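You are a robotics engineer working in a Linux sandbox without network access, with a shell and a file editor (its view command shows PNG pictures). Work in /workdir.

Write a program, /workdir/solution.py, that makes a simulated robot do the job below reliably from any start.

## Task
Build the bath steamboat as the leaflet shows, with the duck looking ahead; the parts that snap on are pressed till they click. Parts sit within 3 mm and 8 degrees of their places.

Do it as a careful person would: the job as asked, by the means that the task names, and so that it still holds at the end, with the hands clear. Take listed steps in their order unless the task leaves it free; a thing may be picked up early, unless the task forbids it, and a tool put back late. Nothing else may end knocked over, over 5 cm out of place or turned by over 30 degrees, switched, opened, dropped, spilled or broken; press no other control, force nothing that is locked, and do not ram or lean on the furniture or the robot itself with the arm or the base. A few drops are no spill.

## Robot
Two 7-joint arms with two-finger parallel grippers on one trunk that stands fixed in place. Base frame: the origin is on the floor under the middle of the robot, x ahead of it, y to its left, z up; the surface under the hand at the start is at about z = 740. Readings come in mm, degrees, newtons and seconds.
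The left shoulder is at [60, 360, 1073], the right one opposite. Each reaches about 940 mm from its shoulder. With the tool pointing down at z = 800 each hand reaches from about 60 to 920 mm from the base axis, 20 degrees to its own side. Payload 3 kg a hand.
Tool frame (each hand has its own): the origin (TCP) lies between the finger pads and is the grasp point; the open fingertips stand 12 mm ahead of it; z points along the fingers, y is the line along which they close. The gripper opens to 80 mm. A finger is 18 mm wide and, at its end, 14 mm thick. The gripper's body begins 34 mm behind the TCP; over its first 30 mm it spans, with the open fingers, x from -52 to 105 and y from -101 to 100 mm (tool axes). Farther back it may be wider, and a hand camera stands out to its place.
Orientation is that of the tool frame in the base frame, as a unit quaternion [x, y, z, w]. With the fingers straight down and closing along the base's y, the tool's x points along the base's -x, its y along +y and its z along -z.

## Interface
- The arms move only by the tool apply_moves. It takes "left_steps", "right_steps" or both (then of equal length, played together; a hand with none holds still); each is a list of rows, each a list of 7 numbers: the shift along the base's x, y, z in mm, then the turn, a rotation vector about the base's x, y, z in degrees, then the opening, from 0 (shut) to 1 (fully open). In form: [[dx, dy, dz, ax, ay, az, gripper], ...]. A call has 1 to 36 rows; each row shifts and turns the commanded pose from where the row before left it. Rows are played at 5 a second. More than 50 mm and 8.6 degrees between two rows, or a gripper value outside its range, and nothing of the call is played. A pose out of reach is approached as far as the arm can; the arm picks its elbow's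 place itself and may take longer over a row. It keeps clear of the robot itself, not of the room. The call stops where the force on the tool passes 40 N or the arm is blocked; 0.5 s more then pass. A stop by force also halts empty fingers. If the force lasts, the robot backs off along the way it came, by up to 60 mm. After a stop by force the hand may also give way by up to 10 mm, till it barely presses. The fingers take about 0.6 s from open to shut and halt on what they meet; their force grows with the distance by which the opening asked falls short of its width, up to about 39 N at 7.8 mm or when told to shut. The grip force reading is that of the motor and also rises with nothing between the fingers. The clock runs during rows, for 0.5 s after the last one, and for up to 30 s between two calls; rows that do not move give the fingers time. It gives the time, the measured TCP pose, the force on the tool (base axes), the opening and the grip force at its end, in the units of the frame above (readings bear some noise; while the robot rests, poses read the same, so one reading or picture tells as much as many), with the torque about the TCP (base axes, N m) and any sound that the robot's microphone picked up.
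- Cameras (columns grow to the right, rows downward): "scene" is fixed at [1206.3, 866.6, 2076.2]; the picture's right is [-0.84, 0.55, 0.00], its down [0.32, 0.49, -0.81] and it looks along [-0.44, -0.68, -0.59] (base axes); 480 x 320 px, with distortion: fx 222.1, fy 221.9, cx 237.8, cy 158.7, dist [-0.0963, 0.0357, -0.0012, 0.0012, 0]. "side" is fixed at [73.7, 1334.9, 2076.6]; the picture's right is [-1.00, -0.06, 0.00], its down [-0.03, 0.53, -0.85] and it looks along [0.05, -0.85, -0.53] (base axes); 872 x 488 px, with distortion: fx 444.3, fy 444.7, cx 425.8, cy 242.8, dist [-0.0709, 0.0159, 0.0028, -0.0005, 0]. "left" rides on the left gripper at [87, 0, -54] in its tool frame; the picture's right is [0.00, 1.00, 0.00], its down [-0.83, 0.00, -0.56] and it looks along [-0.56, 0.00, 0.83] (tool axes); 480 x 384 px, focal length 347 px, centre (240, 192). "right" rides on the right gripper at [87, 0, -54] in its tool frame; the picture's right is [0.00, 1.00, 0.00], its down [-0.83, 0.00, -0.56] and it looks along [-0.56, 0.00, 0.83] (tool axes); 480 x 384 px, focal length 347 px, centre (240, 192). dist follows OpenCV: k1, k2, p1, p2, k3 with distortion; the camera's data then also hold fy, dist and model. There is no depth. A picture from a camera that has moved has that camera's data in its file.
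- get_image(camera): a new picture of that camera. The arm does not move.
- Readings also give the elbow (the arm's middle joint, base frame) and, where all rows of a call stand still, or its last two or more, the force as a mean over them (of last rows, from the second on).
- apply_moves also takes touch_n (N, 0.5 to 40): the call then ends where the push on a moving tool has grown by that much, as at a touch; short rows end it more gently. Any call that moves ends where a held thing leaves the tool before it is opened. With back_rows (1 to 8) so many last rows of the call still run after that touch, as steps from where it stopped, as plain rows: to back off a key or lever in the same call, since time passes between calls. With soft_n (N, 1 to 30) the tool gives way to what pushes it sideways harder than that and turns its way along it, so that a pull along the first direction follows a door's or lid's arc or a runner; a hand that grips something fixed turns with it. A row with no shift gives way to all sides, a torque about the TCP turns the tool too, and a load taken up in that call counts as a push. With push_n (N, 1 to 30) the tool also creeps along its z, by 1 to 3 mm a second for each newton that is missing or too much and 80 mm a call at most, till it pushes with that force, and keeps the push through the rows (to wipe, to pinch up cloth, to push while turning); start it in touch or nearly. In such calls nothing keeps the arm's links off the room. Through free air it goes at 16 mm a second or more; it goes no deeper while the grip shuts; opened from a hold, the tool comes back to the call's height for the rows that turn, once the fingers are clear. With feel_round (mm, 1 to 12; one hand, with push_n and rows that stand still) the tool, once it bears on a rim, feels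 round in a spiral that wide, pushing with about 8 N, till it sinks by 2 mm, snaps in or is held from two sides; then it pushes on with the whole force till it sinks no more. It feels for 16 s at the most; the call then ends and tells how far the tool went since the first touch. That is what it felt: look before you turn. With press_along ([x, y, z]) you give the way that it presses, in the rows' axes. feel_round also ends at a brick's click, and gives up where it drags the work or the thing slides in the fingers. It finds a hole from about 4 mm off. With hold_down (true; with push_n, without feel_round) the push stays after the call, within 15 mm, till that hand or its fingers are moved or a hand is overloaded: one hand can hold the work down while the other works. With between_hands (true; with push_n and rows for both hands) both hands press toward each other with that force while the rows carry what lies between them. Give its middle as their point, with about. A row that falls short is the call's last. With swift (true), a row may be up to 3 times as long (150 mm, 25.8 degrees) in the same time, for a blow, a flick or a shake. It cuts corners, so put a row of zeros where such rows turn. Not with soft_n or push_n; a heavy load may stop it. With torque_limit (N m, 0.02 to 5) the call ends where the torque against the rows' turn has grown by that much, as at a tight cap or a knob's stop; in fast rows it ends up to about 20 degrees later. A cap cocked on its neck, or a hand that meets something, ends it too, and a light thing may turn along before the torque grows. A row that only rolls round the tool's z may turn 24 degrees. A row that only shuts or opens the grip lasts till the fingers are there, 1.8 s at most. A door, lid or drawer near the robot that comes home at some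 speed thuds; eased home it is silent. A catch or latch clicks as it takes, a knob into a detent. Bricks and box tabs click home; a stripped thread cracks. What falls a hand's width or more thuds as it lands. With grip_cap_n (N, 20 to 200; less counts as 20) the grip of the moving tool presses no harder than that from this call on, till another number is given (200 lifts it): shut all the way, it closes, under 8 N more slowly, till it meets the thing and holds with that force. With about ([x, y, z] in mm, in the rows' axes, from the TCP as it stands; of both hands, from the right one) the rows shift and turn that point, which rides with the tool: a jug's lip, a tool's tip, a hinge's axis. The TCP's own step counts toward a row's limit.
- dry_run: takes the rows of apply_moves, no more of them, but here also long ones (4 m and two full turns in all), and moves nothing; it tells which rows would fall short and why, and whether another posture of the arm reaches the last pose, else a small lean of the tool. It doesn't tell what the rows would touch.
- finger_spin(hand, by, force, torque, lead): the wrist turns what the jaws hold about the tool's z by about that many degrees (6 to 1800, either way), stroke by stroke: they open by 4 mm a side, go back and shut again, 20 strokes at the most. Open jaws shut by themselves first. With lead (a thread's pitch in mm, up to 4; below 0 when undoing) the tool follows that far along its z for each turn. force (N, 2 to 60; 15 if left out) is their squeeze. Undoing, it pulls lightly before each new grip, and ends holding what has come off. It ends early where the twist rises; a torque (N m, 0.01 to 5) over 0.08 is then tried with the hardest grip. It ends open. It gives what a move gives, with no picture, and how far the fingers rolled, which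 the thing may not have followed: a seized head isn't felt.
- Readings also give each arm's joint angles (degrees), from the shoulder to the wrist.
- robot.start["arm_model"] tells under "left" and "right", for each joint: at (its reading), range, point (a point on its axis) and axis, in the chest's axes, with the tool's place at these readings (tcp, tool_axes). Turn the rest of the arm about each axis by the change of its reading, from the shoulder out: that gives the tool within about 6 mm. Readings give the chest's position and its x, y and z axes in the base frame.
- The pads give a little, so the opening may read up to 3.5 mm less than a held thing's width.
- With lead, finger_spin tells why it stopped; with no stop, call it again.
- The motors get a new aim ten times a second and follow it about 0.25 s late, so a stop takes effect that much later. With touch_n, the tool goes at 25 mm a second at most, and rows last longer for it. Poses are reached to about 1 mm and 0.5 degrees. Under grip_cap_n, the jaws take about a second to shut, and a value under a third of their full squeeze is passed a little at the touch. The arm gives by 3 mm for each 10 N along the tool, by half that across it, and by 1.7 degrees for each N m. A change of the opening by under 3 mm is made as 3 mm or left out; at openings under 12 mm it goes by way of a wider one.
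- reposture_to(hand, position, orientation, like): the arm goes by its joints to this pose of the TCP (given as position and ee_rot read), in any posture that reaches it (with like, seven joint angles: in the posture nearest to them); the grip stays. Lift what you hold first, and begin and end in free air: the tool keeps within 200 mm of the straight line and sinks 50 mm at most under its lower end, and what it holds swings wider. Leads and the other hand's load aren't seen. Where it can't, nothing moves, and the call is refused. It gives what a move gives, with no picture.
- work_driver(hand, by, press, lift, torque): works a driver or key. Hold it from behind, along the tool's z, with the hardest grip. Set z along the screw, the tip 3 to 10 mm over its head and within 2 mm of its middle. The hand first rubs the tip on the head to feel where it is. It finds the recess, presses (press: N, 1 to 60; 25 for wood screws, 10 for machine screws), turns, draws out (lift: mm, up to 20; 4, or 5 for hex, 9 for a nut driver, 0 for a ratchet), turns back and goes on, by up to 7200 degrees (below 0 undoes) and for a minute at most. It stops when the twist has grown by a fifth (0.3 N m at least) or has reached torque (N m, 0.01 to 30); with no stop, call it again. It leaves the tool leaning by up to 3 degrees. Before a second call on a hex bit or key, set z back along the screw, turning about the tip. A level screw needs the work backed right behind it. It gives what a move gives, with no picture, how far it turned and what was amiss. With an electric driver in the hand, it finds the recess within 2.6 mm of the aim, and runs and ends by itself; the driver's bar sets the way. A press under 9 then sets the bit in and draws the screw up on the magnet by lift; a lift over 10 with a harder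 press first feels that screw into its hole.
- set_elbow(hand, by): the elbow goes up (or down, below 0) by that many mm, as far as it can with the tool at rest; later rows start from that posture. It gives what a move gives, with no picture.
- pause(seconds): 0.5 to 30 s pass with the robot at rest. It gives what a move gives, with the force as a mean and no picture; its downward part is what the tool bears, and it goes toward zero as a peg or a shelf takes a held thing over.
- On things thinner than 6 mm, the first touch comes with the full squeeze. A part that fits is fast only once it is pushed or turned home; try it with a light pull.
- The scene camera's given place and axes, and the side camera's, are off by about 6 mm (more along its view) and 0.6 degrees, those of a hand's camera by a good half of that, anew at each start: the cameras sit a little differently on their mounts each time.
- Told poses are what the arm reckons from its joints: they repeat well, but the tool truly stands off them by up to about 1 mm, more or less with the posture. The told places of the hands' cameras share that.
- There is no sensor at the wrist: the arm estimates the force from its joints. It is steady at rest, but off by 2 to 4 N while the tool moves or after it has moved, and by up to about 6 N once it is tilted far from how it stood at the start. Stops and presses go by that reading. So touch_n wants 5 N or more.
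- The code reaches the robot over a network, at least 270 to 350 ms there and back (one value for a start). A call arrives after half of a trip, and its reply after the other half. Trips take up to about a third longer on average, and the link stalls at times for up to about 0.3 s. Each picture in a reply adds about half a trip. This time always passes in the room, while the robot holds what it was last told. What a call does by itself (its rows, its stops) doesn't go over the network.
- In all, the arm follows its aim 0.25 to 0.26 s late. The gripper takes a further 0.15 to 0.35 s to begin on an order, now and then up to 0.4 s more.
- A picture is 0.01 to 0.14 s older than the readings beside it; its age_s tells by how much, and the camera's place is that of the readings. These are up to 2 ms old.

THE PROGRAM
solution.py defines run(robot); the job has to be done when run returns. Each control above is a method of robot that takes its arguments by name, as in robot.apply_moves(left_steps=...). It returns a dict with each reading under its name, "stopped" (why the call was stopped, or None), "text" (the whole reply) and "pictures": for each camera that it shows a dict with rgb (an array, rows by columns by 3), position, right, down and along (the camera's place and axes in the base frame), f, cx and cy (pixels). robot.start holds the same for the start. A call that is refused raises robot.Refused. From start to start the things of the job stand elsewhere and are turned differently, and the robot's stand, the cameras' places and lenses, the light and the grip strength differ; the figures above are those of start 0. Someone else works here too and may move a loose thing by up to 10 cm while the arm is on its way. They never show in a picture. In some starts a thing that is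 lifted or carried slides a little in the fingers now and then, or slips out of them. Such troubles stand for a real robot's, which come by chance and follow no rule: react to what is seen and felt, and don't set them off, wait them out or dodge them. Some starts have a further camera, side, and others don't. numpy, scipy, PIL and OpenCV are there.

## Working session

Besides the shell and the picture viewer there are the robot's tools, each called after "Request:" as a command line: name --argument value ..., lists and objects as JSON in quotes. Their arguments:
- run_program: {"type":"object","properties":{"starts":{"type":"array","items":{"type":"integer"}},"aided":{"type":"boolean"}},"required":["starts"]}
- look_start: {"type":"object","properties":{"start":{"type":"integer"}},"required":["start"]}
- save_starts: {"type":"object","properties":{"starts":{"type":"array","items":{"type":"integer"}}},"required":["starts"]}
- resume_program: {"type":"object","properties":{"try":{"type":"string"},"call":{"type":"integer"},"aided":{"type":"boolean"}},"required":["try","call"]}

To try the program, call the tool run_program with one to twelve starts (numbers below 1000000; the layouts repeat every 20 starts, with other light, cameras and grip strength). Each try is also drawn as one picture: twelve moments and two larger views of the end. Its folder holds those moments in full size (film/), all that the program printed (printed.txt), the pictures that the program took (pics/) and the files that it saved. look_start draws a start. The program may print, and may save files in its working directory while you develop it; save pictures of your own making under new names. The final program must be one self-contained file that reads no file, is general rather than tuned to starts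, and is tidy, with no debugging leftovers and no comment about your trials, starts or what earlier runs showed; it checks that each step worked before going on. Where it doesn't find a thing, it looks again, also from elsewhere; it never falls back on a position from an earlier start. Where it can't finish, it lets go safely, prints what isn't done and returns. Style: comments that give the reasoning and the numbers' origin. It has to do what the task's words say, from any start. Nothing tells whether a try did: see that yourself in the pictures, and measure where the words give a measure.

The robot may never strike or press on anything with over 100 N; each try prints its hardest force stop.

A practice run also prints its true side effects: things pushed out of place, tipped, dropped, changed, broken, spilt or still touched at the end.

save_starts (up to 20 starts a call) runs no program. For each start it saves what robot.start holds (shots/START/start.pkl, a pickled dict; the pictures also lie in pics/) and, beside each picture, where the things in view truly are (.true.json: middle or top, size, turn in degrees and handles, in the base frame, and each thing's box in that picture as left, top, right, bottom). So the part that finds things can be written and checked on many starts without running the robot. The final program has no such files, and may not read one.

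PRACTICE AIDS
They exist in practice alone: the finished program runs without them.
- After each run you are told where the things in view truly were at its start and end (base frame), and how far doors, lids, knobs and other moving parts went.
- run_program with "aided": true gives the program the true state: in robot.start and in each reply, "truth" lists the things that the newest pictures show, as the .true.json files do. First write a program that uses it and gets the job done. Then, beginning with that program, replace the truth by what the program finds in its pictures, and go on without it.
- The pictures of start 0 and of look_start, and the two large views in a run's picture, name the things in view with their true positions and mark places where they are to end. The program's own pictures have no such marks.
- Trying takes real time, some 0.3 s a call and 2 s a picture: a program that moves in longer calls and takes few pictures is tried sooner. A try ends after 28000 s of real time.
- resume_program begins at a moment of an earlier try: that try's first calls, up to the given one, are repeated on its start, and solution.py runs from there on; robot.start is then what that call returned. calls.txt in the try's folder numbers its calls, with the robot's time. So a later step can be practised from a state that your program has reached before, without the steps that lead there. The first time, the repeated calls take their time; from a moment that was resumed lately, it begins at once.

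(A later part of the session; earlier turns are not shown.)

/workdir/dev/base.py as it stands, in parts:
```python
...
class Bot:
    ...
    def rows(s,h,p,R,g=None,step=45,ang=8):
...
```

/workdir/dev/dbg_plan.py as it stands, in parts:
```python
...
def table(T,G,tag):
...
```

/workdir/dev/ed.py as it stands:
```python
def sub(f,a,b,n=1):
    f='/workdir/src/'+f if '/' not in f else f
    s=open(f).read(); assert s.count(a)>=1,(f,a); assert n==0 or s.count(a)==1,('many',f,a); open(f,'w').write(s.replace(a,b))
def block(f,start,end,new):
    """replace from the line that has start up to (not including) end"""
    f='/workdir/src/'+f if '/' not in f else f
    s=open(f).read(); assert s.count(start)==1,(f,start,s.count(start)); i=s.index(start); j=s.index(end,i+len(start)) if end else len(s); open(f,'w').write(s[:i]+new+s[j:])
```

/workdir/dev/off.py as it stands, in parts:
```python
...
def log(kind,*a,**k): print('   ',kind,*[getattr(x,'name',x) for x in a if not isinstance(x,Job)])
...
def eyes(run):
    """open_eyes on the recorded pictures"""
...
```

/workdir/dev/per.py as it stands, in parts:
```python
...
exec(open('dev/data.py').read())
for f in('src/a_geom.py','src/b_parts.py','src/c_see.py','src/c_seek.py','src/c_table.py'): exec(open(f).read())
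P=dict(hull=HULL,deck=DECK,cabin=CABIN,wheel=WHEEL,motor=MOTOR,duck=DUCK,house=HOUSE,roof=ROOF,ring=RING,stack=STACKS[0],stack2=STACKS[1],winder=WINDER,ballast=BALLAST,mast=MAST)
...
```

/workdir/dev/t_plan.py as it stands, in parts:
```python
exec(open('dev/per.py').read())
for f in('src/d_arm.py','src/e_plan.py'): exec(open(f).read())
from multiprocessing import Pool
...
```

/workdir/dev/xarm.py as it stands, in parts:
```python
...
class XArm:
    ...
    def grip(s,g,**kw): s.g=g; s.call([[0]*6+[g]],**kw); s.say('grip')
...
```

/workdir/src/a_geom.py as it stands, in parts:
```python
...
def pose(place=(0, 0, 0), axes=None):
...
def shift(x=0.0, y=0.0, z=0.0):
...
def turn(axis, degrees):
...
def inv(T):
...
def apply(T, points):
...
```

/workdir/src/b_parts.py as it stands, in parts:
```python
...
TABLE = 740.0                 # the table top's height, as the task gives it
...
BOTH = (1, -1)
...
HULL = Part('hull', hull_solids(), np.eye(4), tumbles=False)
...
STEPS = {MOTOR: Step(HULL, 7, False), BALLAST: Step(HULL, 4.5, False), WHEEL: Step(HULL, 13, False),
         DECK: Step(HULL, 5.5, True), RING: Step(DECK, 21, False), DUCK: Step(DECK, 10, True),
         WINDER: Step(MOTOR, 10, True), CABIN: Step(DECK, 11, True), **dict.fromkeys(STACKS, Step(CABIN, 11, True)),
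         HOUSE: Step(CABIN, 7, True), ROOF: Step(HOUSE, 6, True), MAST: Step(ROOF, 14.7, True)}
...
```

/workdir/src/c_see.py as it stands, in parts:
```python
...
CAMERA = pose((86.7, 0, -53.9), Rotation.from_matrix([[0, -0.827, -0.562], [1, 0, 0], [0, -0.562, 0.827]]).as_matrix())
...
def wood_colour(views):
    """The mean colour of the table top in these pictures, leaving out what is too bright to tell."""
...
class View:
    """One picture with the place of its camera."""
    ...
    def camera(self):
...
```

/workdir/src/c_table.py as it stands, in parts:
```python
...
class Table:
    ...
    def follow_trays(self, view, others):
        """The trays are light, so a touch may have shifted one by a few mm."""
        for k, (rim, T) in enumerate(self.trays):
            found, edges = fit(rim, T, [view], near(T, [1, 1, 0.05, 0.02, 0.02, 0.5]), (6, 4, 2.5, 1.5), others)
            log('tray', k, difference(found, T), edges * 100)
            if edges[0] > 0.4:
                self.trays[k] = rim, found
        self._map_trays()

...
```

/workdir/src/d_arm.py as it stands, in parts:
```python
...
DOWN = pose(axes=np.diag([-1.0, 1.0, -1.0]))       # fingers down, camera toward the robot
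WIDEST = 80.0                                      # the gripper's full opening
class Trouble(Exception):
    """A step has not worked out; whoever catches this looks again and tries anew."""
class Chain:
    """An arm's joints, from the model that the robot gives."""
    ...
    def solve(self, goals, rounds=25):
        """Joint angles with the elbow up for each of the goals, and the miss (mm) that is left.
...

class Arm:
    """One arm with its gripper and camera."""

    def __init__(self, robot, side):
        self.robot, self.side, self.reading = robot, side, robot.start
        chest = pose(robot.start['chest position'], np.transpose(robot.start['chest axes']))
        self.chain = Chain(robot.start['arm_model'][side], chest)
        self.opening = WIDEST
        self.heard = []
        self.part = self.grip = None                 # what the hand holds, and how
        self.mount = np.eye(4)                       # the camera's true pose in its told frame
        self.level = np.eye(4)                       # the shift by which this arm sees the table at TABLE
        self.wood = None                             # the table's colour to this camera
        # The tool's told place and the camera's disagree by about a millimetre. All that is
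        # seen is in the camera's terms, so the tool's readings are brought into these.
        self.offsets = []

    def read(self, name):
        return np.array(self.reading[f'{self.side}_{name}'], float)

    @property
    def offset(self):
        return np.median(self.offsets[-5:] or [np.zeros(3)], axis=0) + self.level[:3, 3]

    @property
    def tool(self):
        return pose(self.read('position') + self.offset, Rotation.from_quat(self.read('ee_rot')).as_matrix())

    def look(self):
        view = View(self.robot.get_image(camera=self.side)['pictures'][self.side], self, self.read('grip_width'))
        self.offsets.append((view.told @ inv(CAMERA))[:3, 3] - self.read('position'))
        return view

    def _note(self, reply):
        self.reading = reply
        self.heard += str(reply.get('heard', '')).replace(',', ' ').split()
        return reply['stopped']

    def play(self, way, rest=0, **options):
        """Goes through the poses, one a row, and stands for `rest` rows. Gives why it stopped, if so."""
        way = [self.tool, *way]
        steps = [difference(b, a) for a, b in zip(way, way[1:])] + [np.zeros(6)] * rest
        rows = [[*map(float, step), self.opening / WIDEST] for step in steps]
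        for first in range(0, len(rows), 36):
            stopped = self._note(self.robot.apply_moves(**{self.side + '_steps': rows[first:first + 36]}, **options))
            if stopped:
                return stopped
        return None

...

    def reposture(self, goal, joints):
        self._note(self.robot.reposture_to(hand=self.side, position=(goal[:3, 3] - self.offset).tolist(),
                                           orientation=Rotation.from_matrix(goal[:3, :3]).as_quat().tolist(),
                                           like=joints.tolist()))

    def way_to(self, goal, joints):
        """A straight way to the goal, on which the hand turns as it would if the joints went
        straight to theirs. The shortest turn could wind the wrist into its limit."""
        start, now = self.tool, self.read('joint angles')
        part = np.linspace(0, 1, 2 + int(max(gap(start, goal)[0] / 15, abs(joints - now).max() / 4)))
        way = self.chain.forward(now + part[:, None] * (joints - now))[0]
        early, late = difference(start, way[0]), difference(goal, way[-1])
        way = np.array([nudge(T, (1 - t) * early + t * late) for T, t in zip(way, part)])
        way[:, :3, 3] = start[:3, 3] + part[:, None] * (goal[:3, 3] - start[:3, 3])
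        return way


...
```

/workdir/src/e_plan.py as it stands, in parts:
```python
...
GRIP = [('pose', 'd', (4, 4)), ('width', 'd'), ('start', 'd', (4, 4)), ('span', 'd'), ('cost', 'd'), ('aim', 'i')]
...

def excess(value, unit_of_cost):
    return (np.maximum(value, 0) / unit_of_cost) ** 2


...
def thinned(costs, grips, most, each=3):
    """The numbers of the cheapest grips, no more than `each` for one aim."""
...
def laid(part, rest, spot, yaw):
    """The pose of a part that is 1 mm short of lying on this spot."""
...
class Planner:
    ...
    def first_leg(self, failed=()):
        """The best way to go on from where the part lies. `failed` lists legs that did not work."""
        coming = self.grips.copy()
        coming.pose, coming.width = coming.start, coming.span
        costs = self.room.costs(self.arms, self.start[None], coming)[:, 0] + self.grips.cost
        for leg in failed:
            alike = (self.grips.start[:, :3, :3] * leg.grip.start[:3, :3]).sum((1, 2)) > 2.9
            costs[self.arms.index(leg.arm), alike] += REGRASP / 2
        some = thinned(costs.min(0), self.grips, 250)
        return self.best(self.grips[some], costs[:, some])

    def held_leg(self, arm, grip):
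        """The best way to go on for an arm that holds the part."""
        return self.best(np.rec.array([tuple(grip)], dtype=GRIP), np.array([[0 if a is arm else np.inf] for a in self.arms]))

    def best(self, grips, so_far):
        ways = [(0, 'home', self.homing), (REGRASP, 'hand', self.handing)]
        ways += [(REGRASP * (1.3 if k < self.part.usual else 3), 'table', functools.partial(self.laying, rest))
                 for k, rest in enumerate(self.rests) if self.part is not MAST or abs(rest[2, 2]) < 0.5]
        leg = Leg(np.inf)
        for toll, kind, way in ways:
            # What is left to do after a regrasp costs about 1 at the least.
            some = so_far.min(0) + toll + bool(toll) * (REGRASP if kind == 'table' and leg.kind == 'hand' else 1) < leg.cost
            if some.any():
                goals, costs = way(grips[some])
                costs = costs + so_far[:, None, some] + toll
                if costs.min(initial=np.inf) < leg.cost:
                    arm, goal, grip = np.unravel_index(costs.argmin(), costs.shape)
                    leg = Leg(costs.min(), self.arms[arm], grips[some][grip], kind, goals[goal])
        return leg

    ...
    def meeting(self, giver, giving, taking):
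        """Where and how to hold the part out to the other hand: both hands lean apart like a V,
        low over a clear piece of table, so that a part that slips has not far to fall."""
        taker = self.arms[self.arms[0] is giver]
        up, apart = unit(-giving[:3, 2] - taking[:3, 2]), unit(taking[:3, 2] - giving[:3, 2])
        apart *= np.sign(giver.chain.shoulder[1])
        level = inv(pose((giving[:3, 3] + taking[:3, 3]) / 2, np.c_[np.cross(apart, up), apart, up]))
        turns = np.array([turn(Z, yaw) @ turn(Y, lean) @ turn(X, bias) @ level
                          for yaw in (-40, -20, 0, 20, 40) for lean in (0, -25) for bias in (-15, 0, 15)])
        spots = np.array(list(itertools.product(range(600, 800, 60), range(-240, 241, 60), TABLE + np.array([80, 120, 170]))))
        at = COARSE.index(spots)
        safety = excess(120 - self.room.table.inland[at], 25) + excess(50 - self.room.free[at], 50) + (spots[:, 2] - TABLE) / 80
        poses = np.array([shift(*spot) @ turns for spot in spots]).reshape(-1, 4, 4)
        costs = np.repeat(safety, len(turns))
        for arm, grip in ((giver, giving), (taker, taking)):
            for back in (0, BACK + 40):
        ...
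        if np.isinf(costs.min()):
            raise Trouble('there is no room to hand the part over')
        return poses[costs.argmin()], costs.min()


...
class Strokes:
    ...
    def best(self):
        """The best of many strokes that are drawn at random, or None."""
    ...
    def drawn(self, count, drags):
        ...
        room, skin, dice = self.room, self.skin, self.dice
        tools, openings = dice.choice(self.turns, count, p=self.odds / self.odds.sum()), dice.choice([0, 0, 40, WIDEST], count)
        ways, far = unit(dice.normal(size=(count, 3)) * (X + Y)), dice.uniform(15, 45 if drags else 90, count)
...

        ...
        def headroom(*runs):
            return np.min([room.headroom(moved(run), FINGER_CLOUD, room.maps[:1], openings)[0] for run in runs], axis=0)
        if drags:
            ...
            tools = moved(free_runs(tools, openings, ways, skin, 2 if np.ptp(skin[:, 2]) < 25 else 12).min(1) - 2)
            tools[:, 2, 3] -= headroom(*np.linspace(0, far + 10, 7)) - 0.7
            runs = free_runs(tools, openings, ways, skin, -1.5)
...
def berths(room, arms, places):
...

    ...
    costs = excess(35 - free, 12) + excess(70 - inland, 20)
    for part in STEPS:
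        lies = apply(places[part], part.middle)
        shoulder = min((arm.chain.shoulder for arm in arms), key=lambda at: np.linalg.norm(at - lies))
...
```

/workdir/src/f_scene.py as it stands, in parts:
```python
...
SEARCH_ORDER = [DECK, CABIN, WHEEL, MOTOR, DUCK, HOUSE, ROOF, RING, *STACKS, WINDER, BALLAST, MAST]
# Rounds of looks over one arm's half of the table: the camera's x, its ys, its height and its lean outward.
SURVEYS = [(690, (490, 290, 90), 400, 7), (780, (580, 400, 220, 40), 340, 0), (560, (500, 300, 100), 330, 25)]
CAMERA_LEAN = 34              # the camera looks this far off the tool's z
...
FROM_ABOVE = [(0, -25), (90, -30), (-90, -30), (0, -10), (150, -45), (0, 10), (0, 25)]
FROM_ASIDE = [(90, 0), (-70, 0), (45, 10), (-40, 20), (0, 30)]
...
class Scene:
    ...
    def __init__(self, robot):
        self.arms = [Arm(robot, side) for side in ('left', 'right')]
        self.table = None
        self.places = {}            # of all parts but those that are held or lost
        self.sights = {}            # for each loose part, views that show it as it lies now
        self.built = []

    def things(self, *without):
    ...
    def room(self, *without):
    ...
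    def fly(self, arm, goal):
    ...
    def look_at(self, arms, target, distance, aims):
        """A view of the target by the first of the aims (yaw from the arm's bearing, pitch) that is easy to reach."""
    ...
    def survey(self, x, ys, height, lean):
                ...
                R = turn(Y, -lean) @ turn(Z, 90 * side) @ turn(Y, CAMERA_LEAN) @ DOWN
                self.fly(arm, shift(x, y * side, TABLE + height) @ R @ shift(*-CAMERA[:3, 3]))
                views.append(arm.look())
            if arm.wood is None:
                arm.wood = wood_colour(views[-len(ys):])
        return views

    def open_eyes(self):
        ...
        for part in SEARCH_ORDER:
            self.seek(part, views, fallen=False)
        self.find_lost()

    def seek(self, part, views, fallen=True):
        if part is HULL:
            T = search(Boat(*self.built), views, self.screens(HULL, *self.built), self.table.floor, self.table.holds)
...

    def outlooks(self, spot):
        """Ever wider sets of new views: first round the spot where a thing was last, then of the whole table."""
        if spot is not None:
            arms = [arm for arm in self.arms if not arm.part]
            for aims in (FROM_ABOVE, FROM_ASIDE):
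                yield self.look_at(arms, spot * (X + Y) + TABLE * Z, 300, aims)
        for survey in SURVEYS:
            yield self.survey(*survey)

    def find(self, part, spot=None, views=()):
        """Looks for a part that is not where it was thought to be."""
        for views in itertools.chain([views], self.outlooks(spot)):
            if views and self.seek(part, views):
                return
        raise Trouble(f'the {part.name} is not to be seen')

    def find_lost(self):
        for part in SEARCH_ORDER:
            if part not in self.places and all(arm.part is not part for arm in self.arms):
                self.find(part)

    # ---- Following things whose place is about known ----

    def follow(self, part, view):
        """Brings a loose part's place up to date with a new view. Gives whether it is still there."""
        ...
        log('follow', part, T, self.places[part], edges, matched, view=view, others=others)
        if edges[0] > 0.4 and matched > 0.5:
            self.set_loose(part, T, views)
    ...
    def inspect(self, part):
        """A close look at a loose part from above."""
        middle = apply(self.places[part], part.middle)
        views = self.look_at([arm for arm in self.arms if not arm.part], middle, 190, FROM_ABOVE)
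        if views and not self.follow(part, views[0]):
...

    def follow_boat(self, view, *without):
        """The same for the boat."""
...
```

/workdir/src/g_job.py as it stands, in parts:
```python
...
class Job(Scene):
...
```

```bash
cd /workdir; cat > tmp/e.py <<'E'
import sys; sys.path.insert(0,'dev')
from ed import *
block('d_arm.py','class Arm:','        self.part = self.grip = None','''class Link:
    """The robot, with its latest readings and the sounds that it has heard."""

    def __init__(self, robot):
        self.robot, self.reading, self.heard = robot, robot.start, []

    def call(self, control, **arguments):
        try:
            reply = getattr(self.robot, control)(**arguments)
        except self.robot.Refused as refusal:
            raise Trouble(f'refused: {refusal}') from None
        self.reading = {**self.reading, **reply}
        self.heard += str(reply.get('heard') or '').replace(',', ' ').split()
        return reply


class Arm:
    """One arm with its gripper and camera."""

    def __init__(self, link, side):
        self.link, self.side = link, side
        chest = pose(link.reading['chest position'], np.transpose(link.reading['chest axes']))
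        self.chain = Chain(link.reading['arm_model'][side], chest)
        self.opening = WIDEST
''')
sub('d_arm.py',"np.array(self.reading[","np.array(self.link.reading[")
block('d_arm.py','    def look(self):','    def play(','''    @property
    def has_lost_part(self):
        """The thinnest hold is 3 mm, and reads 2.7."""
        return bool(self.part) and self.read('grip_width') < 1.5

    def look(self):
        view = View(self.link.call('get_image', camera=self.side)['pictures'][self.side], self, self.read('grip_width'))
        self.offsets.append((view.told @ inv(CAMERA))[:3, 3] - self.read('position'))
        return view

''')
sub('d_arm.py','''            stopped = self._note(self.robot.apply_moves(**{self.side + '_steps': rows[first:first + 36]}, **options))
''','''            stopped = self.link.call('apply_moves', **{self.side + '_steps': rows[first:first + 36]}, **options)['stopped']
            if self.has_lost_part:
                raise Trouble(f'the {self.part.name} has slipped out of the fingers')
''')
block('d_arm.py','    def reposture(','    def way_to(','''    def reposture(self, goal, joints):
        self.link.call('reposture_to', hand=self.side, position=(goal[:3, 3] - self.offset).tolist(),
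                       orientation=Rotation.from_matrix(goal[:3, :3]).as_quat().tolist(), like=joints.tolist())

''')
sub('e_plan.py','dice.choice([0, 0, 40, WIDEST], count)','dice.choice([4, 4, 40, WIDEST], count)')
sub('e_plan.py','FINGER_CLOUD, room.maps[:1], openings)[0] for run','FINGER_CLOUD, room.maps[1:2], openings)[0] for run')
sub('e_plan.py','np.linspace(0, far + 10, 7)','np.linspace(0, far + 25, 9)')
sub('e_plan.py','''        some = thinned(costs.min(0), self.grips, 250)
''','''        self.taking = costs.min()
        some = thinned(costs.min(0), self.grips, 250)
''')
block('e_plan.py','    def held_leg(','    def best(self, grips','''    def held_leg(self, arm):
        """The best way to go on for an arm that holds the part."""
        return self.best(as_grips(arm.grip), np.array([[0 if a is arm else np.inf] for a in self.arms]))

    def aside(self, arm):
        """A pose in which the arm can be rid of its part: lying properly if it can, else as it hangs now."""
        spots = self.room.spots(arm.chain.shoulder)
        for rests, drops in ((self.rests, [0]), ([pose(axes=self.start[:3, :3]), *self.rests], [0, 4, 10, 20])):
            for drop in drops:
                places = np.array([laid(self.part, rest, spot + drop * Z, yaw)
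                                   for rest in rests for spot in spots for yaw in range(0, 360, 30)]).reshape(-1, 4, 4)
                costs = self.room.costs([arm], places, as_grips(arm.grip)).ravel()
                if np.isfinite(costs).any():
                    return places[costs.argmin()]
        raise Trouble(f'there is no room to lay the {self.part.name} down')

''')
sub('e_plan.py','def excess(','''def as_grips(grip):
    """A list that holds a copy of one grip."""
    return np.rec.array([tuple(grip)], dtype=GRIP)


def excess(''')
sub('e_plan.py','return poses[costs.argmin()], costs.min()','return poses[costs.argmin()]')
sub('e_plan.py','    for part in STEPS:\n        lies','    for part in filter(places.__contains__, STEPS):\n        lies')
sub('c_table.py','if edges[0] > 0.4:','if edges[0] > 0.3:')
sub('f_scene.py',"""        self.arms = [Arm(robot, side) for side in ('left', 'right')]
""","""        self.link = Link(robot)
        self.arms = [Arm(self.link, side) for side in ('left', 'right')]
""")
sub('f_scene.py',"""        self.built = []
""","""        self.lost = {}              # for each lost part, where it was last
        self.built = []
""")
sub('f_scene.py',"""                self.fly(arm, shift(x, y * side, TABLE + height) @ R @ shift(*-CAMERA[:3, 3]))
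                views.append(arm.look())
            if arm.wood is None:
                arm.wood = wood_colour(views[-len(ys):])
""","""                tool = shift(x, y * side, TABLE + height) @ R @ shift(*-CAMERA[:3, 3])
                if arm.chain.solve(tool[None])[1][0] < 1:
                    self.fly(arm, tool)
                    views.append(arm.look())
            if arm.wood is None:
                arm.wood = wood_colour([view for view in views if view.arm is arm])
""")
sub('f_scene.py',"(780, (580, 400, 220, 40), 340, 0)","(720, (580, 410, 240, 70), 330, 12)")
block('f_scene.py','    def outlooks(','    # ---- Following','''    def outlooks(self, spot):
        """Ever wider sets of new views: first round the spot where a thing was last, then of the whole table."""
        if spot is not None:
            for aims, distance in ((FROM_ABOVE, 280), (FROM_ASIDE, 330)):
                yield self.look_at(self.arms, spot * (X + Y) + TABLE * Z, distance, aims)
        for survey in SURVEYS:
            yield self.survey(*survey)

    def lose(self, part, spot=None):
        self.lost[part] = apply(self.places[part], part.middle) if spot is None else spot
        if part is not HULL:
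            self.places.pop(part, None)

    def find(self, part, views=()):
        """Looks for a part that is not where it was thought to be."""
        if part in self.places:
            self.lose(part)
        for views in itertools.chain([views], self.outlooks(self.lost.get(part))):
            if views and self.seek(part, views):
                log('found', part, self.places[part][:3, 3], self.places[part][2, :3], len(views))
                return
        raise Trouble(f'the {part.name} is not to be seen')

''')
sub('f_scene.py',"""            self.seek(part, views, fallen=False)
        self.find_lost()
""","""            self.seek(part, views, fallen=False)
        for part in SEARCH_ORDER:
            if part not in self.places:
                self.find(part, views)
""")
sub('f_scene.py',"        if edges[0] > 0.4 and matched > 0.5:","        if edges[0] + matched / 3 > 0.62:              # glare may take the colour, or shade the edges")
block('f_scene.py',"        middle = apply(self.places[part], part.middle)\n","    def follow_boat",'''        for view in self.look_at(self.arms, apply(self.places[part], part.middle), 190, FROM_ABOVE):
            self.track(part, view)

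    def track(self, part, view):
        """Follows a loose part or the boat, and looks for it if it is gone. Gives whether it was still there."""
        there = self.follow_boat(view) if part is HULL else self.follow(part, view)
        if not there:
            self.find(part, [view])
        return there

''')
E
python tmp/e.py; ./build.sh dev; python - <<'E'
exec(open('dev/off.py').read())
job=Job(types.SimpleNamespace(start=_st))
for x,ys,height,lean in SURVEYS:
  for arm,side in zip(job.arms,BOTH):
    R = turn(Y, -lean) @ turn(Z, 90 * side) @ turn(Y, CAMERA_LEAN) @ DOWN
    T=np.array([shift(x, y * side, TABLE + height) @ R @ shift(*-CAMERA[:3, 3]) for y in ys]); j,m=arm.chain.solve(T); print(x,arm.side,m,arm.chain.room(j),j[:,3])
job,V=eyes('runs/017_start27'); print([p.name for p in STEPS if p not in job.places])
E
```

```text
2219 solution.py
690 left [0. 0. 0.] [63.6 54.2 39.2] [ 87.9 103.9 103.3]
690 right [0. 0. 0.] [63.6 54.2 39.2] [ 87.9 103.9 103.2]
720 left [0. 0. 0. 0.] [55.2 65.8 57.1 43.3] [ 71.1  94.5 102.6  99.2]
720 right [0. 0. 0. 0.] [55.2 65.8 57.1 43.3] [ 71.1  94.5 102.6  99.2]
560 left [0. 0. 0.] [51.7 38.4 41.4] [122.3 135.6 132.6]
560 right [0. 0. 0.] [51.7 38.4 41.4] [122.3 135.6 132.6]
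[]
```

Request:
run_program --starts '[2,3,4,5,6,7,8,9,10,11]' --aided true

```text
start 2: the program ran to its end; ended at 2332 s after 971 calls; force stops 1, the hardest at 41 N; side effects: none; picture: runs/018_start2/film.png
truly, at the start (base frame, mm): boat hull middle [711.0, 51.0, 760.0], turned 10.0 degrees; ballast bar middle [549.0, 334.0, 748.0], turned 22.0 degrees; clockwork motor middle [710.0, 285.0, 767.0], turned -90.0 degrees; paddle wheel middle [780.0, 374.0, 770.0], turned -90.0 degrees; flag mast middle [826.0, -353.0, 749.0], turned -155.0 degrees; life ring middle [679.0, -244.0, 749.0], turned -131.0 degrees; wing winder middle [679.0, 204.0, 750.0], turned 75.0 degrees; boat deck middle [637.0, 302.0, 759.0], turned -90.0 degrees; boat cabin middle [776.0, 262.0, 764.0], turned 2.0 degrees; smokestack middle [913.0, -254.0, 749.0], turned 7.0 degrees; smokestack middle [822.0, -132.0, 749.0], turned 153.0 degrees; wheelhouse middle [769.0, -439.0, 754.0], turned 107.0 degrees; wheelhouse roof middle [716.0, -362.0, 756.0], turned -67.0 degrees; duck captain middle [634.0, -440.0, 752.0], turned -103.0 degrees; boat tray middle [715.0, -285.0, 749.0], turned -90.0 degrees; boat fittings tray middle [715.0, 305.0, 746.0], turned -90.0 degrees
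truly, at the end (base frame, mm): boat hull middle [632.0, 2.0, 760.0], turned -88.0 degrees; ballast bar middle [633.0, -27.0, 754.0], turned -87.0 degrees; clockwork motor middle [630.0, 45.0, 769.0], turned 92.0 degrees; paddle wheel middle [628.0, 108.0, 770.0], turned 92.0 degrees; flag mast middle [634.0, -31.0, 877.0], turned -85.0 degrees; life ring middle [635.0, -86.0, 784.0], turned 2.0 degrees; wing winder middle [630.0, 45.0, 796.0], turned 92.0 degrees; boat deck middle [634.0, -50.0, 785.0], turned -88.0 degrees; boat cabin middle [633.0, -23.0, 800.0], turned -88.0 degrees; smokestack middle [644.0, -1.0, 831.0], turned 145.0 degrees; smokestack middle [621.0, -2.0, 831.0], turned -109.0 degrees; wheelhouse middle [634.0, -41.0, 823.0], turned -88.0 degrees; wheelhouse roof middle [634.0, -41.0, 843.0], turned 93.0 degrees; duck captain middle [635.0, -88.0, 811.0], turned -88.0 degrees
Mishap: the fingers have closed to 30 mm, not on the duck.
Mishap: the fingers have closed to 30 mm, not on the duck.
Mishap: the duck does not go in.
Mishap: the mast does not sit right.
Mishap: stopped in row 2 (left hand): the force on the tool changed by as much as was asked; the commanded pose now lies on the row's line, as far along as the tool got.
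Mishap: the mast does not sit right.
Mishap: the mast does not sit right.
Mishap: the mast does not go in.
Mishap: the mast does not sit right.
Mishap: the fingers have closed to 11 mm, not on the mast.
Mishap: the mast does not sit right.
Giving up: 8 tries have failed. Not put on: mast

start 3: the program ran to its end; ended at 2122 s after 849 calls; force stops 0; side effects: none; picture: runs/018_start3/film.png
truly, at the start (base frame, mm): boat hull middle [769.0, -2.0, 760.0], turned -98.0 degrees; ballast bar middle [698.0, 405.0, 752.0], turned -144.0 degrees; clockwork motor middle [710.0, 285.0, 767.0], turned -90.0 degrees; paddle wheel middle [780.0, 374.0, 770.0], turned -90.0 degrees; flag mast middle [863.0, -330.0, 746.0], turned -87.0 degrees; life ring middle [783.0, -450.0, 745.0], turned -62.0 degrees; wing winder middle [720.0, 236.0, 750.0], turned -167.0 degrees; boat deck middle [637.0, 302.0, 759.0], turned -90.0 degrees; boat cabin middle [806.0, 224.0, 764.0], turned -21.0 degrees; smokestack middle [829.0, -210.0, 753.0], turned 179.0 degrees; smokestack middle [837.0, -282.0, 753.0], turned 2.0 degrees; wheelhouse middle [773.0, -215.0, 758.0], turned 34.0 degrees; wheelhouse roof middle [562.0, -298.0, 754.0], turned 24.0 degrees; duck captain middle [700.0, -369.0, 756.0], turned 104.0 degrees; boat tray middle [715.0, -285.0, 749.0], turned -90.0 degrees; boat fittings tray middle [715.0, 305.0, 746.0], turned -90.0 degrees
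truly, at the end (base frame, mm): boat hull middle [630.0, 17.0, 760.0], turned -86.0 degrees; ballast bar middle [632.0, -11.0, 754.0], turned -86.0 degrees; clockwork motor middle [626.0, 62.0, 769.0], turned -86.0 degrees; paddle wheel middle [622.0, 123.0, 770.0], turned 94.0 degrees; flag mast middle [628.0, -15.0, 877.0], turned -74.0 degrees; life ring middle [636.0, -69.0, 784.0], turned 4.0 degrees; wing winder middle [626.0, 62.0, 796.0], turned -85.0 degrees; boat deck middle [634.0, -34.0, 785.0], turned -86.0 degrees; boat cabin middle [632.0, -7.0, 800.0], turned -85.0 degrees; smokestack middle [642.0, 15.0, 831.0], turned -138.0 degrees; smokestack middle [619.0, 13.0, 831.0], turned -27.0 degrees; wheelhouse middle [634.0, -25.0, 823.0], turned 95.0 degrees; wheelhouse roof middle [634.0, -25.0, 843.0], turned -86.0 degrees; duck captain middle [637.0, -72.0, 811.0], turned -87.0 degrees
Mishap: the fingers meet something on their way to the part.
Mishap: the fingers meet something on their way to the part.
Mishap: the mast does not sit right.
Mishap: stopped in row 2 (left hand): the force on the tool changed by as much as was asked; the commanded pose now lies on the row's line, as far along as the tool got.
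Mishap: the mast does not sit right.
Mishap: the mast does not sit right.
Mishap: stopped in row 2 (left hand): the force on the tool changed by as much as was asked; the commanded pose now lies on the row's line, as far along as the tool got.
Mishap: the mast does not sit right.
Mishap: the mast does not sit right.
Giving up: 8 tries have failed. Not put on: mast

start 4: the program did not end by itself; ended at 584 s after 277 calls; force stops 0; side effects: none; picture: runs/018_start4/film.png
truly, at the start (base frame, mm): boat hull middle [759.0, -64.0, 760.0], turned 33.0 degrees; ballast bar middle [760.0, 270.0, 752.0], turned -90.0 degrees; clockwork motor middle [760.0, 185.0, 767.0], turned -90.0 degrees; paddle wheel middle [830.0, 274.0, 770.0], turned -90.0 degrees; flag mast middle [910.0, -483.0, 747.0], turned -113.0 degrees; life ring middle [678.0, -369.0, 749.0], turned -73.0 degrees; wing winder middle [760.0, 120.0, 758.0], turned -90.0 degrees; boat deck middle [687.0, 202.0, 759.0], turned -90.0 degrees; boat cabin middle [850.0, 128.0, 764.0], turned -156.0 degrees; smokestack middle [842.0, -379.0, 753.0], turned -25.0 degrees; smokestack middle [941.0, -376.0, 749.0], turned 23.0 degrees; wheelhouse middle [765.0, -315.0, 758.0], turned -90.0 degrees; wheelhouse roof middle [667.0, -488.0, 756.0], turned 39.0 degrees; duck captain middle [777.0, -545.0, 752.0], turned -125.0 degrees; boat fittings tray middle [765.0, 205.0, 746.0], turned -90.0 degrees; boat tray middle [765.0, -385.0, 749.0], turned -90.0 degrees
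truly, at the end (base frame, mm): boat hull middle [661.0, -82.0, 760.0], turned -91.0 degrees; ballast bar middle [660.0, -112.0, 754.0], turned 90.0 degrees; clockwork motor middle [662.0, -39.0, 769.0], turned -91.0 degrees; paddle wheel middle [663.0, 24.0, 770.0], turned -91.0 degrees; flag mast middle [910.0, -483.0, 747.0], turned -113.0 degrees; life ring middle [709.0, -394.0, 749.0], turned -74.0 degrees; wing winder middle [760.0, 120.0, 758.0], turned -90.0 degrees; boat deck middle [660.0, -134.0, 785.0], turned -91.0 degrees; boat cabin middle [850.0, 128.0, 764.0], turned -156.0 degrees; smokestack middle [842.0, -379.0, 753.0], turned -25.0 degrees; smokestack middle [941.0, -376.0, 749.0], turned 23.0 degrees; wheelhouse middle [765.0, -315.0, 758.0], turned -90.0 degrees; wheelhouse roof middle [667.0, -488.0, 756.0], turned 39.0 degrees; duck captain middle [777.0, -545.0, 752.0], turned -125.0 degrees; boat tray middle [765.0, -385.0, 749.0], turned -90.0 degrees; steamboat leaflet middle [1040.0, -86.0, 873.0], turned -90.0 degrees
Mishap: the ring is held awkwardly.

start 5: the simulator could not run this start; take another

start 6: the program ran to its end; ended at 1534 s after 618 calls; force stops 0; side effects: none; picture: runs/018_start6/film.png
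truly, at the start (base frame, mm): boat hull middle [696.0, -4.0, 760.0], turned -125.0 degrees; ballast bar middle [551.0, 363.0, 748.0], turned 14.0 degrees; clockwork motor middle [710.0, 285.0, 767.0], turned -90.0 degrees; paddle wheel middle [780.0, 374.0, 770.0], turned -90.0 degrees; flag mast middle [824.0, -340.0, 749.0], turned 2.0 degrees; life ring middle [665.0, -273.0, 749.0], turned -5.0 degrees; wing winder middle [594.0, 155.0, 746.0], turned 20.0 degrees; boat deck middle [637.0, 302.0, 759.0], turned -90.0 degrees; boat cabin middle [787.0, 292.0, 764.0], turned 144.0 degrees; smokestack middle [862.0, -134.0, 749.0], turned -69.0 degrees; smokestack middle [899.0, -237.0, 749.0], turned 14.0 degrees; wheelhouse middle [611.0, -274.0, 758.0], turned 95.0 degrees; wheelhouse roof middle [690.0, -368.0, 756.0], turned 106.0 degrees; duck captain middle [656.0, -447.0, 752.0], turned -89.0 degrees; boat fittings tray middle [716.0, 305.0, 746.0], turned -90.0 degrees; boat tray middle [715.0, -285.0, 749.0], turned -90.0 degrees
truly, at the end (base frame, mm): boat hull middle [649.0, -18.0, 760.0], turned -118.0 degrees; ballast bar middle [635.0, -44.0, 754.0], turned 62.0 degrees; clockwork motor middle [670.0, 21.0, 769.0], turned 62.0 degrees; paddle wheel middle [699.0, 75.0, 770.0], turned -118.0 degrees; flag mast middle [632.0, -45.0, 877.0], turned -115.0 degrees; wing winder middle [670.0, 21.0, 796.0], turned 62.0 degrees; boat deck middle [624.0, -64.0, 785.0], turned -118.0 degrees; boat cabin middle [638.0, -40.0, 800.0], turned -118.0 degrees; smokestack middle [658.0, -27.0, 832.0], turned 114.0 degrees; smokestack middle [637.0, -16.0, 832.0], turned 147.0 degrees; wheelhouse middle [629.0, -56.0, 824.0], turned 62.0 degrees; wheelhouse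 roof middle [629.0, -56.0, 844.0], turned 62.0 degrees; duck captain middle [607.0, -97.0, 811.0], turned -121.0 degrees

start 7: the program did not end by itself; ended at 867 s after 368 calls; force stops 0; side effects: bt stack is still touched; picture: runs/018_start7/film.png
truly, at the start (base frame, mm): boat hull middle [704.0, 136.0, 760.0], turned 29.0 degrees; ballast bar middle [551.0, 402.0, 748.0], turned 20.0 degrees; clockwork motor middle [708.0, 380.0, 767.0], turned -93.0 degrees; paddle wheel middle [782.0, 466.0, 770.0], turned -93.0 degrees; flag mast middle [918.0, -186.0, 745.0], turned 27.0 degrees; life ring middle [609.0, -124.0, 749.0], turned -161.0 degrees; wing winder middle [750.0, 286.0, 750.0], turned 1.0 degrees; boat deck middle [636.0, 400.0, 759.0], turned -93.0 degrees; boat cabin middle [783.0, 356.0, 764.0], turned -178.0 degrees; smokestack middle [786.0, -182.0, 753.0], turned 42.0 degrees; smokestack middle [829.0, -201.0, 753.0], turned 167.0 degrees; wheelhouse middle [702.0, -127.0, 758.0], turned -52.0 degrees; wheelhouse roof middle [596.0, -199.0, 756.0], turned -176.0 degrees; duck captain middle [709.0, -274.0, 756.0], turned 96.0 degrees; boat tray middle [715.0, -185.0, 749.0], turned -90.0 degrees; boat fittings tray middle [714.0, 400.0, 746.0], turned -93.0 degrees
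truly, at the end (base frame, mm): boat hull middle [621.0, 101.0, 760.0], turned -90.0 degrees; ballast bar middle [622.0, 71.0, 754.0], turned -90.0 degrees; clockwork motor middle [621.0, 144.0, 769.0], turned 90.0 degrees; paddle wheel middle [622.0, 207.0, 770.0], turned 90.0 degrees; flag mast middle [918.0, -186.0, 745.0], turned 27.0 degrees; life ring middle [621.0, 14.0, 784.0], turned 91.0 degrees; wing winder middle [621.0, 144.0, 796.0], turned -90.0 degrees; boat deck middle [621.0, 49.0, 785.0], turned -91.0 degrees; boat cabin middle [621.0, 77.0, 800.0], turned -91.0 degrees; smokestack middle [786.0, -182.0, 753.0], turned 42.0 degrees; smokestack middle [659.0, -240.0, 816.0], turned -129.0 degrees; wheelhouse middle [702.0, -127.0, 758.0], turned -52.0 degrees; wheelhouse roof middle [596.0, -199.0, 756.0], turned -176.0 degrees; duck captain middle [621.0, 11.0, 811.0], turned -90.0 degrees; boat tray middle [715.0, -185.0, 749.0], turned -90.0 degrees

start 8: the program ran to its end; ended at 1924 s after 797 calls; force stops 6, the hardest at 43 N; side effects: none; picture: runs/018_start8/film.png
truly, at the start (base frame, mm): boat hull middle [718.0, -60.0, 760.0], turned -27.0 degrees; ballast bar middle [639.0, 351.0, 752.0], turned 174.0 degrees; clockwork motor middle [710.0, 235.0, 767.0], turned -90.0 degrees; paddle wheel middle [780.0, 324.0, 770.0], turned -90.0 degrees; flag mast middle [849.0, -356.0, 747.0], turned 164.0 degrees; life ring middle [601.0, -310.0, 749.0], turned 158.0 degrees; wing winder middle [725.0, 161.0, 750.0], turned 116.0 degrees; boat deck middle [637.0, 252.0, 759.0], turned -90.0 degrees; boat cabin middle [794.0, 247.0, 764.0], turned -23.0 degrees; smokestack middle [816.0, -220.0, 753.0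], turned -92.0 degrees; smokestack middle [843.0, -183.0, 749.0], turned -14.0 degrees; wheelhouse middle [721.0, -302.0, 758.0], turned 6.0 degrees; wheelhouse roof middle [669.0, -439.0, 756.0], turned 136.0 degrees; duck captain middle [753.0, -430.0, 756.0], turned -19.0 degrees; boat tray middle [715.0, -335.0, 749.0], turned -90.0 degrees; boat fittings tray middle [715.0, 255.0, 746.0], turned -90.0 degrees
truly, at the end (base frame, mm): boat hull middle [632.0, -42.0, 760.0], turned -87.0 degrees; ballast bar middle [633.0, -72.0, 754.0], turned 93.0 degrees; clockwork motor middle [629.0, 2.0, 769.0], turned -86.0 degrees; paddle wheel middle [624.0, 64.0, 770.0], turned 93.0 degrees; flag mast middle [633.0, -73.0, 878.0], turned -85.0 degrees; life ring middle [636.0, -130.0, 784.0], turned 92.0 degrees; wing winder middle [629.0, 2.0, 796.0], turned 93.0 degrees; boat deck middle [635.0, -94.0, 785.0], turned -87.0 degrees; boat cabin middle [633.0, -66.0, 801.0], turned -87.0 degrees; smokestack middle [620.0, -46.0, 832.0], turned -168.0 degrees; smokestack middle [644.0, -45.0, 832.0], turned 110.0 degrees; wheelhouse middle [634.0, -84.0, 824.0], turned -87.0 degrees; wheelhouse roof middle [634.0, -84.0, 845.0], turned -87.0 degrees; duck captain middle [637.0, -132.0, 811.0], turned -87.0 degrees
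Mishap: the deck has slipped out of the fingers.
Mishap: stopped in row 7 (left hand): the held thing left the tool; the commanded pose is now the measured one.
Mishap: the mast does not sit right.
Mishap: the mast does not sit right.
Mishap: the mast does not sit right.
Mishap: the mast does not sit right.
Mishap: the mast does not sit right.
Mishap: the mast does not sit right.
Mishap: the mast does not sit right.
Mishap: the mast does not sit right.
Giving up: 8 tries have failed. Not put on: mast

start 9: the program ran to its end; ended at 1918 s after 737 calls; force stops 4, the hardest at 62 N; side effects: none; picture: runs/018_start9/film.png
truly, at the start (base frame, mm): boat hull middle [712.0, -83.0, 760.0], turned -158.0 degrees; ballast bar middle [709.0, 275.0, 752.0], turned -88.0 degrees; clockwork motor middle [711.0, 190.0, 767.0], turned -88.0 degrees; paddle wheel middle [778.0, 281.0, 770.0], turned -88.0 degrees; flag mast middle [815.0, -475.0, 749.0], turned -12.0 degrees; life ring middle [657.0, -328.0, 749.0], turned 13.0 degrees; wing winder middle [713.0, 125.0, 758.0], turned -88.0 degrees; boat deck middle [638.0, 204.0, 759.0], turned -88.0 degrees; boat cabin middle [784.0, 185.0, 764.0], turned 106.0 degrees; smokestack middle [823.0, -306.0, 753.0], turned -130.0 degrees; smokestack middle [873.0, -278.0, 749.0], turned 77.0 degrees; wheelhouse middle [740.0, -338.0, 758.0], turned -2.0 degrees; wheelhouse roof middle [685.0, -419.0, 756.0], turned 172.0 degrees; duck captain middle [752.0, -392.0, 756.0], turned 103.0 degrees; boat fittings tray middle [716.0, 210.0, 746.0], turned -88.0 degrees; boat tray middle [715.0, -385.0, 749.0], turned -90.0 degrees
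truly, at the end (base frame, mm): boat hull middle [634.0, -86.0, 760.0], turned -88.0 degrees; ballast bar middle [635.0, -115.0, 754.0], turned 92.0 degrees; clockwork motor middle [632.0, -42.0, 769.0], turned -88.0 degrees; paddle wheel middle [631.0, 20.0, 770.0], turned -88.0 degrees; flag mast middle [628.0, -119.0, 877.0], turned -54.0 degrees; life ring middle [638.0, -173.0, 784.0], turned 1.0 degrees; wing winder middle [632.0, -42.0, 796.0], turned -86.0 degrees; boat deck middle [636.0, -138.0, 785.0], turned -88.0 degrees; boat cabin middle [635.0, -110.0, 800.0], turned -88.0 degrees; smokestack middle [646.0, -89.0, 831.0], turned 12.0 degrees; smokestack middle [622.0, -90.0, 831.0], turned 174.0 degrees; wheelhouse middle [635.0, -128.0, 823.0], turned -88.0 degrees; wheelhouse roof middle [635.0, -128.0, 843.0], turned -88.0 degrees; duck captain middle [637.0, -175.0, 811.0], turned -88.0 degrees; boat tray middle [714.0, -386.0, 749.0], turned -90.0 degrees
truly, parts that move: brown carton left bottom flap turns from 90 (shut) to 0 (open) degrees: 0 at the start, 0 to 0 on the way, 0 at the end
Mishap: the mast does not sit right.
Mishap: the mast does not sit right.
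Mishap: the mast does not sit right.
Mishap: the mast does not sit right.
Mishap: stopped in row 5 (right hand): the force on the tool changed by as much as was asked; the commanded pose now lies on the row's line, as far along as the tool got.
Mishap: the mast does not sit right.
Mishap: the mast does not sit right.
Mishap: stopped in row 4 (left hand): the force on the tool changed by as much as was asked; the commanded pose now lies on the row's line, as far along as the tool got.
Giving up: 8 tries have failed. Not put on: mast

start 10: the simulator could not run this start; take another

start 11: the program ran to its end; ended at 2273 s after 900 calls; force stops 4, the hardest at 58 N; side effects: none; picture: runs/018_start11/film.png
truly, at the start (base frame, mm): boat hull middle [714.0, -119.0, 760.0], turned -171.0 degrees; ballast bar middle [710.0, 320.0, 752.0], turned -90.0 degrees; clockwork motor middle [710.0, 235.0, 767.0], turned -90.0 degrees; paddle wheel middle [780.0, 324.0, 770.0], turned -90.0 degrees; flag mast middle [869.0, -371.0, 745.0], turned -144.0 degrees; life ring middle [635.0, -265.0, 749.0], turned -90.0 degrees; wing winder middle [710.0, 170.0, 758.0], turned -90.0 degrees; boat deck middle [637.0, 252.0, 759.0], turned -90.0 degrees; boat cabin middle [805.0, 244.0, 764.0], turned 143.0 degrees; smokestack middle [788.0, -228.0, 753.0], turned -93.0 degrees; smokestack middle [904.0, -280.0, 749.0], turned 112.0 degrees; wheelhouse middle [731.0, -268.0, 758.0], turned 67.0 degrees; wheelhouse roof middle [756.0, -500.0, 752.0], turned 137.0 degrees; duck captain middle [611.0, -447.0, 757.0], turned 38.0 degrees; boat fittings tray middle [715.0, 255.0, 746.0], turned -90.0 degrees; steamboat leaflet middle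 [1007.0, 70.0, 873.0], turned -92.0 degrees
truly, at the end (base frame, mm): boat hull middle [628.0, -36.0, 760.0], turned -86.0 degrees; ballast bar middle [630.0, -65.0, 754.0], turned 94.0 degrees; clockwork motor middle [624.0, 8.0, 769.0], turned -86.0 degrees; paddle wheel middle [621.0, 70.0, 770.0], turned 94.0 degrees; flag mast middle [631.0, -66.0, 877.0], turned -86.0 degrees; life ring middle [634.0, -123.0, 784.0], turned -2.0 degrees; wing winder middle [624.0, 8.0, 796.0], turned -85.0 degrees; boat deck middle [632.0, -88.0, 785.0], turned -86.0 degrees; boat cabin middle [630.0, -59.0, 800.0], turned -85.0 degrees; smokestack middle [616.0, -39.0, 831.0], turned -18.0 degrees; smokestack middle [640.0, -37.0, 831.0], turned -48.0 degrees; wheelhouse middle [631.0, -77.0, 823.0], turned 94.0 degrees; wheelhouse roof middle [631.0, -77.0, 843.0], turned -84.0 degrees; duck captain middle [635.0, -125.0, 811.0], turned -89.0 degrees
Mishap: the duck has slipped out of the fingers.
Mishap: the stack has slipped out of the fingers.
Mishap: the mast does not sit right.
Mishap: the mast does not sit right.
Mishap: the mast does not sit right.
Mishap: the arm falls short of its goal.
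Mishap: the mast does not sit right.
Mishap: the mast does not sit right.
Mishap: stopped in row 2 (left hand): the force on the tool changed by as much as was asked; the commanded pose now lies on the row's line, as far along as the tool got.
Mishap: the mast does not sit right.
Giving up: 8 tries have failed. Not put on: mast
```

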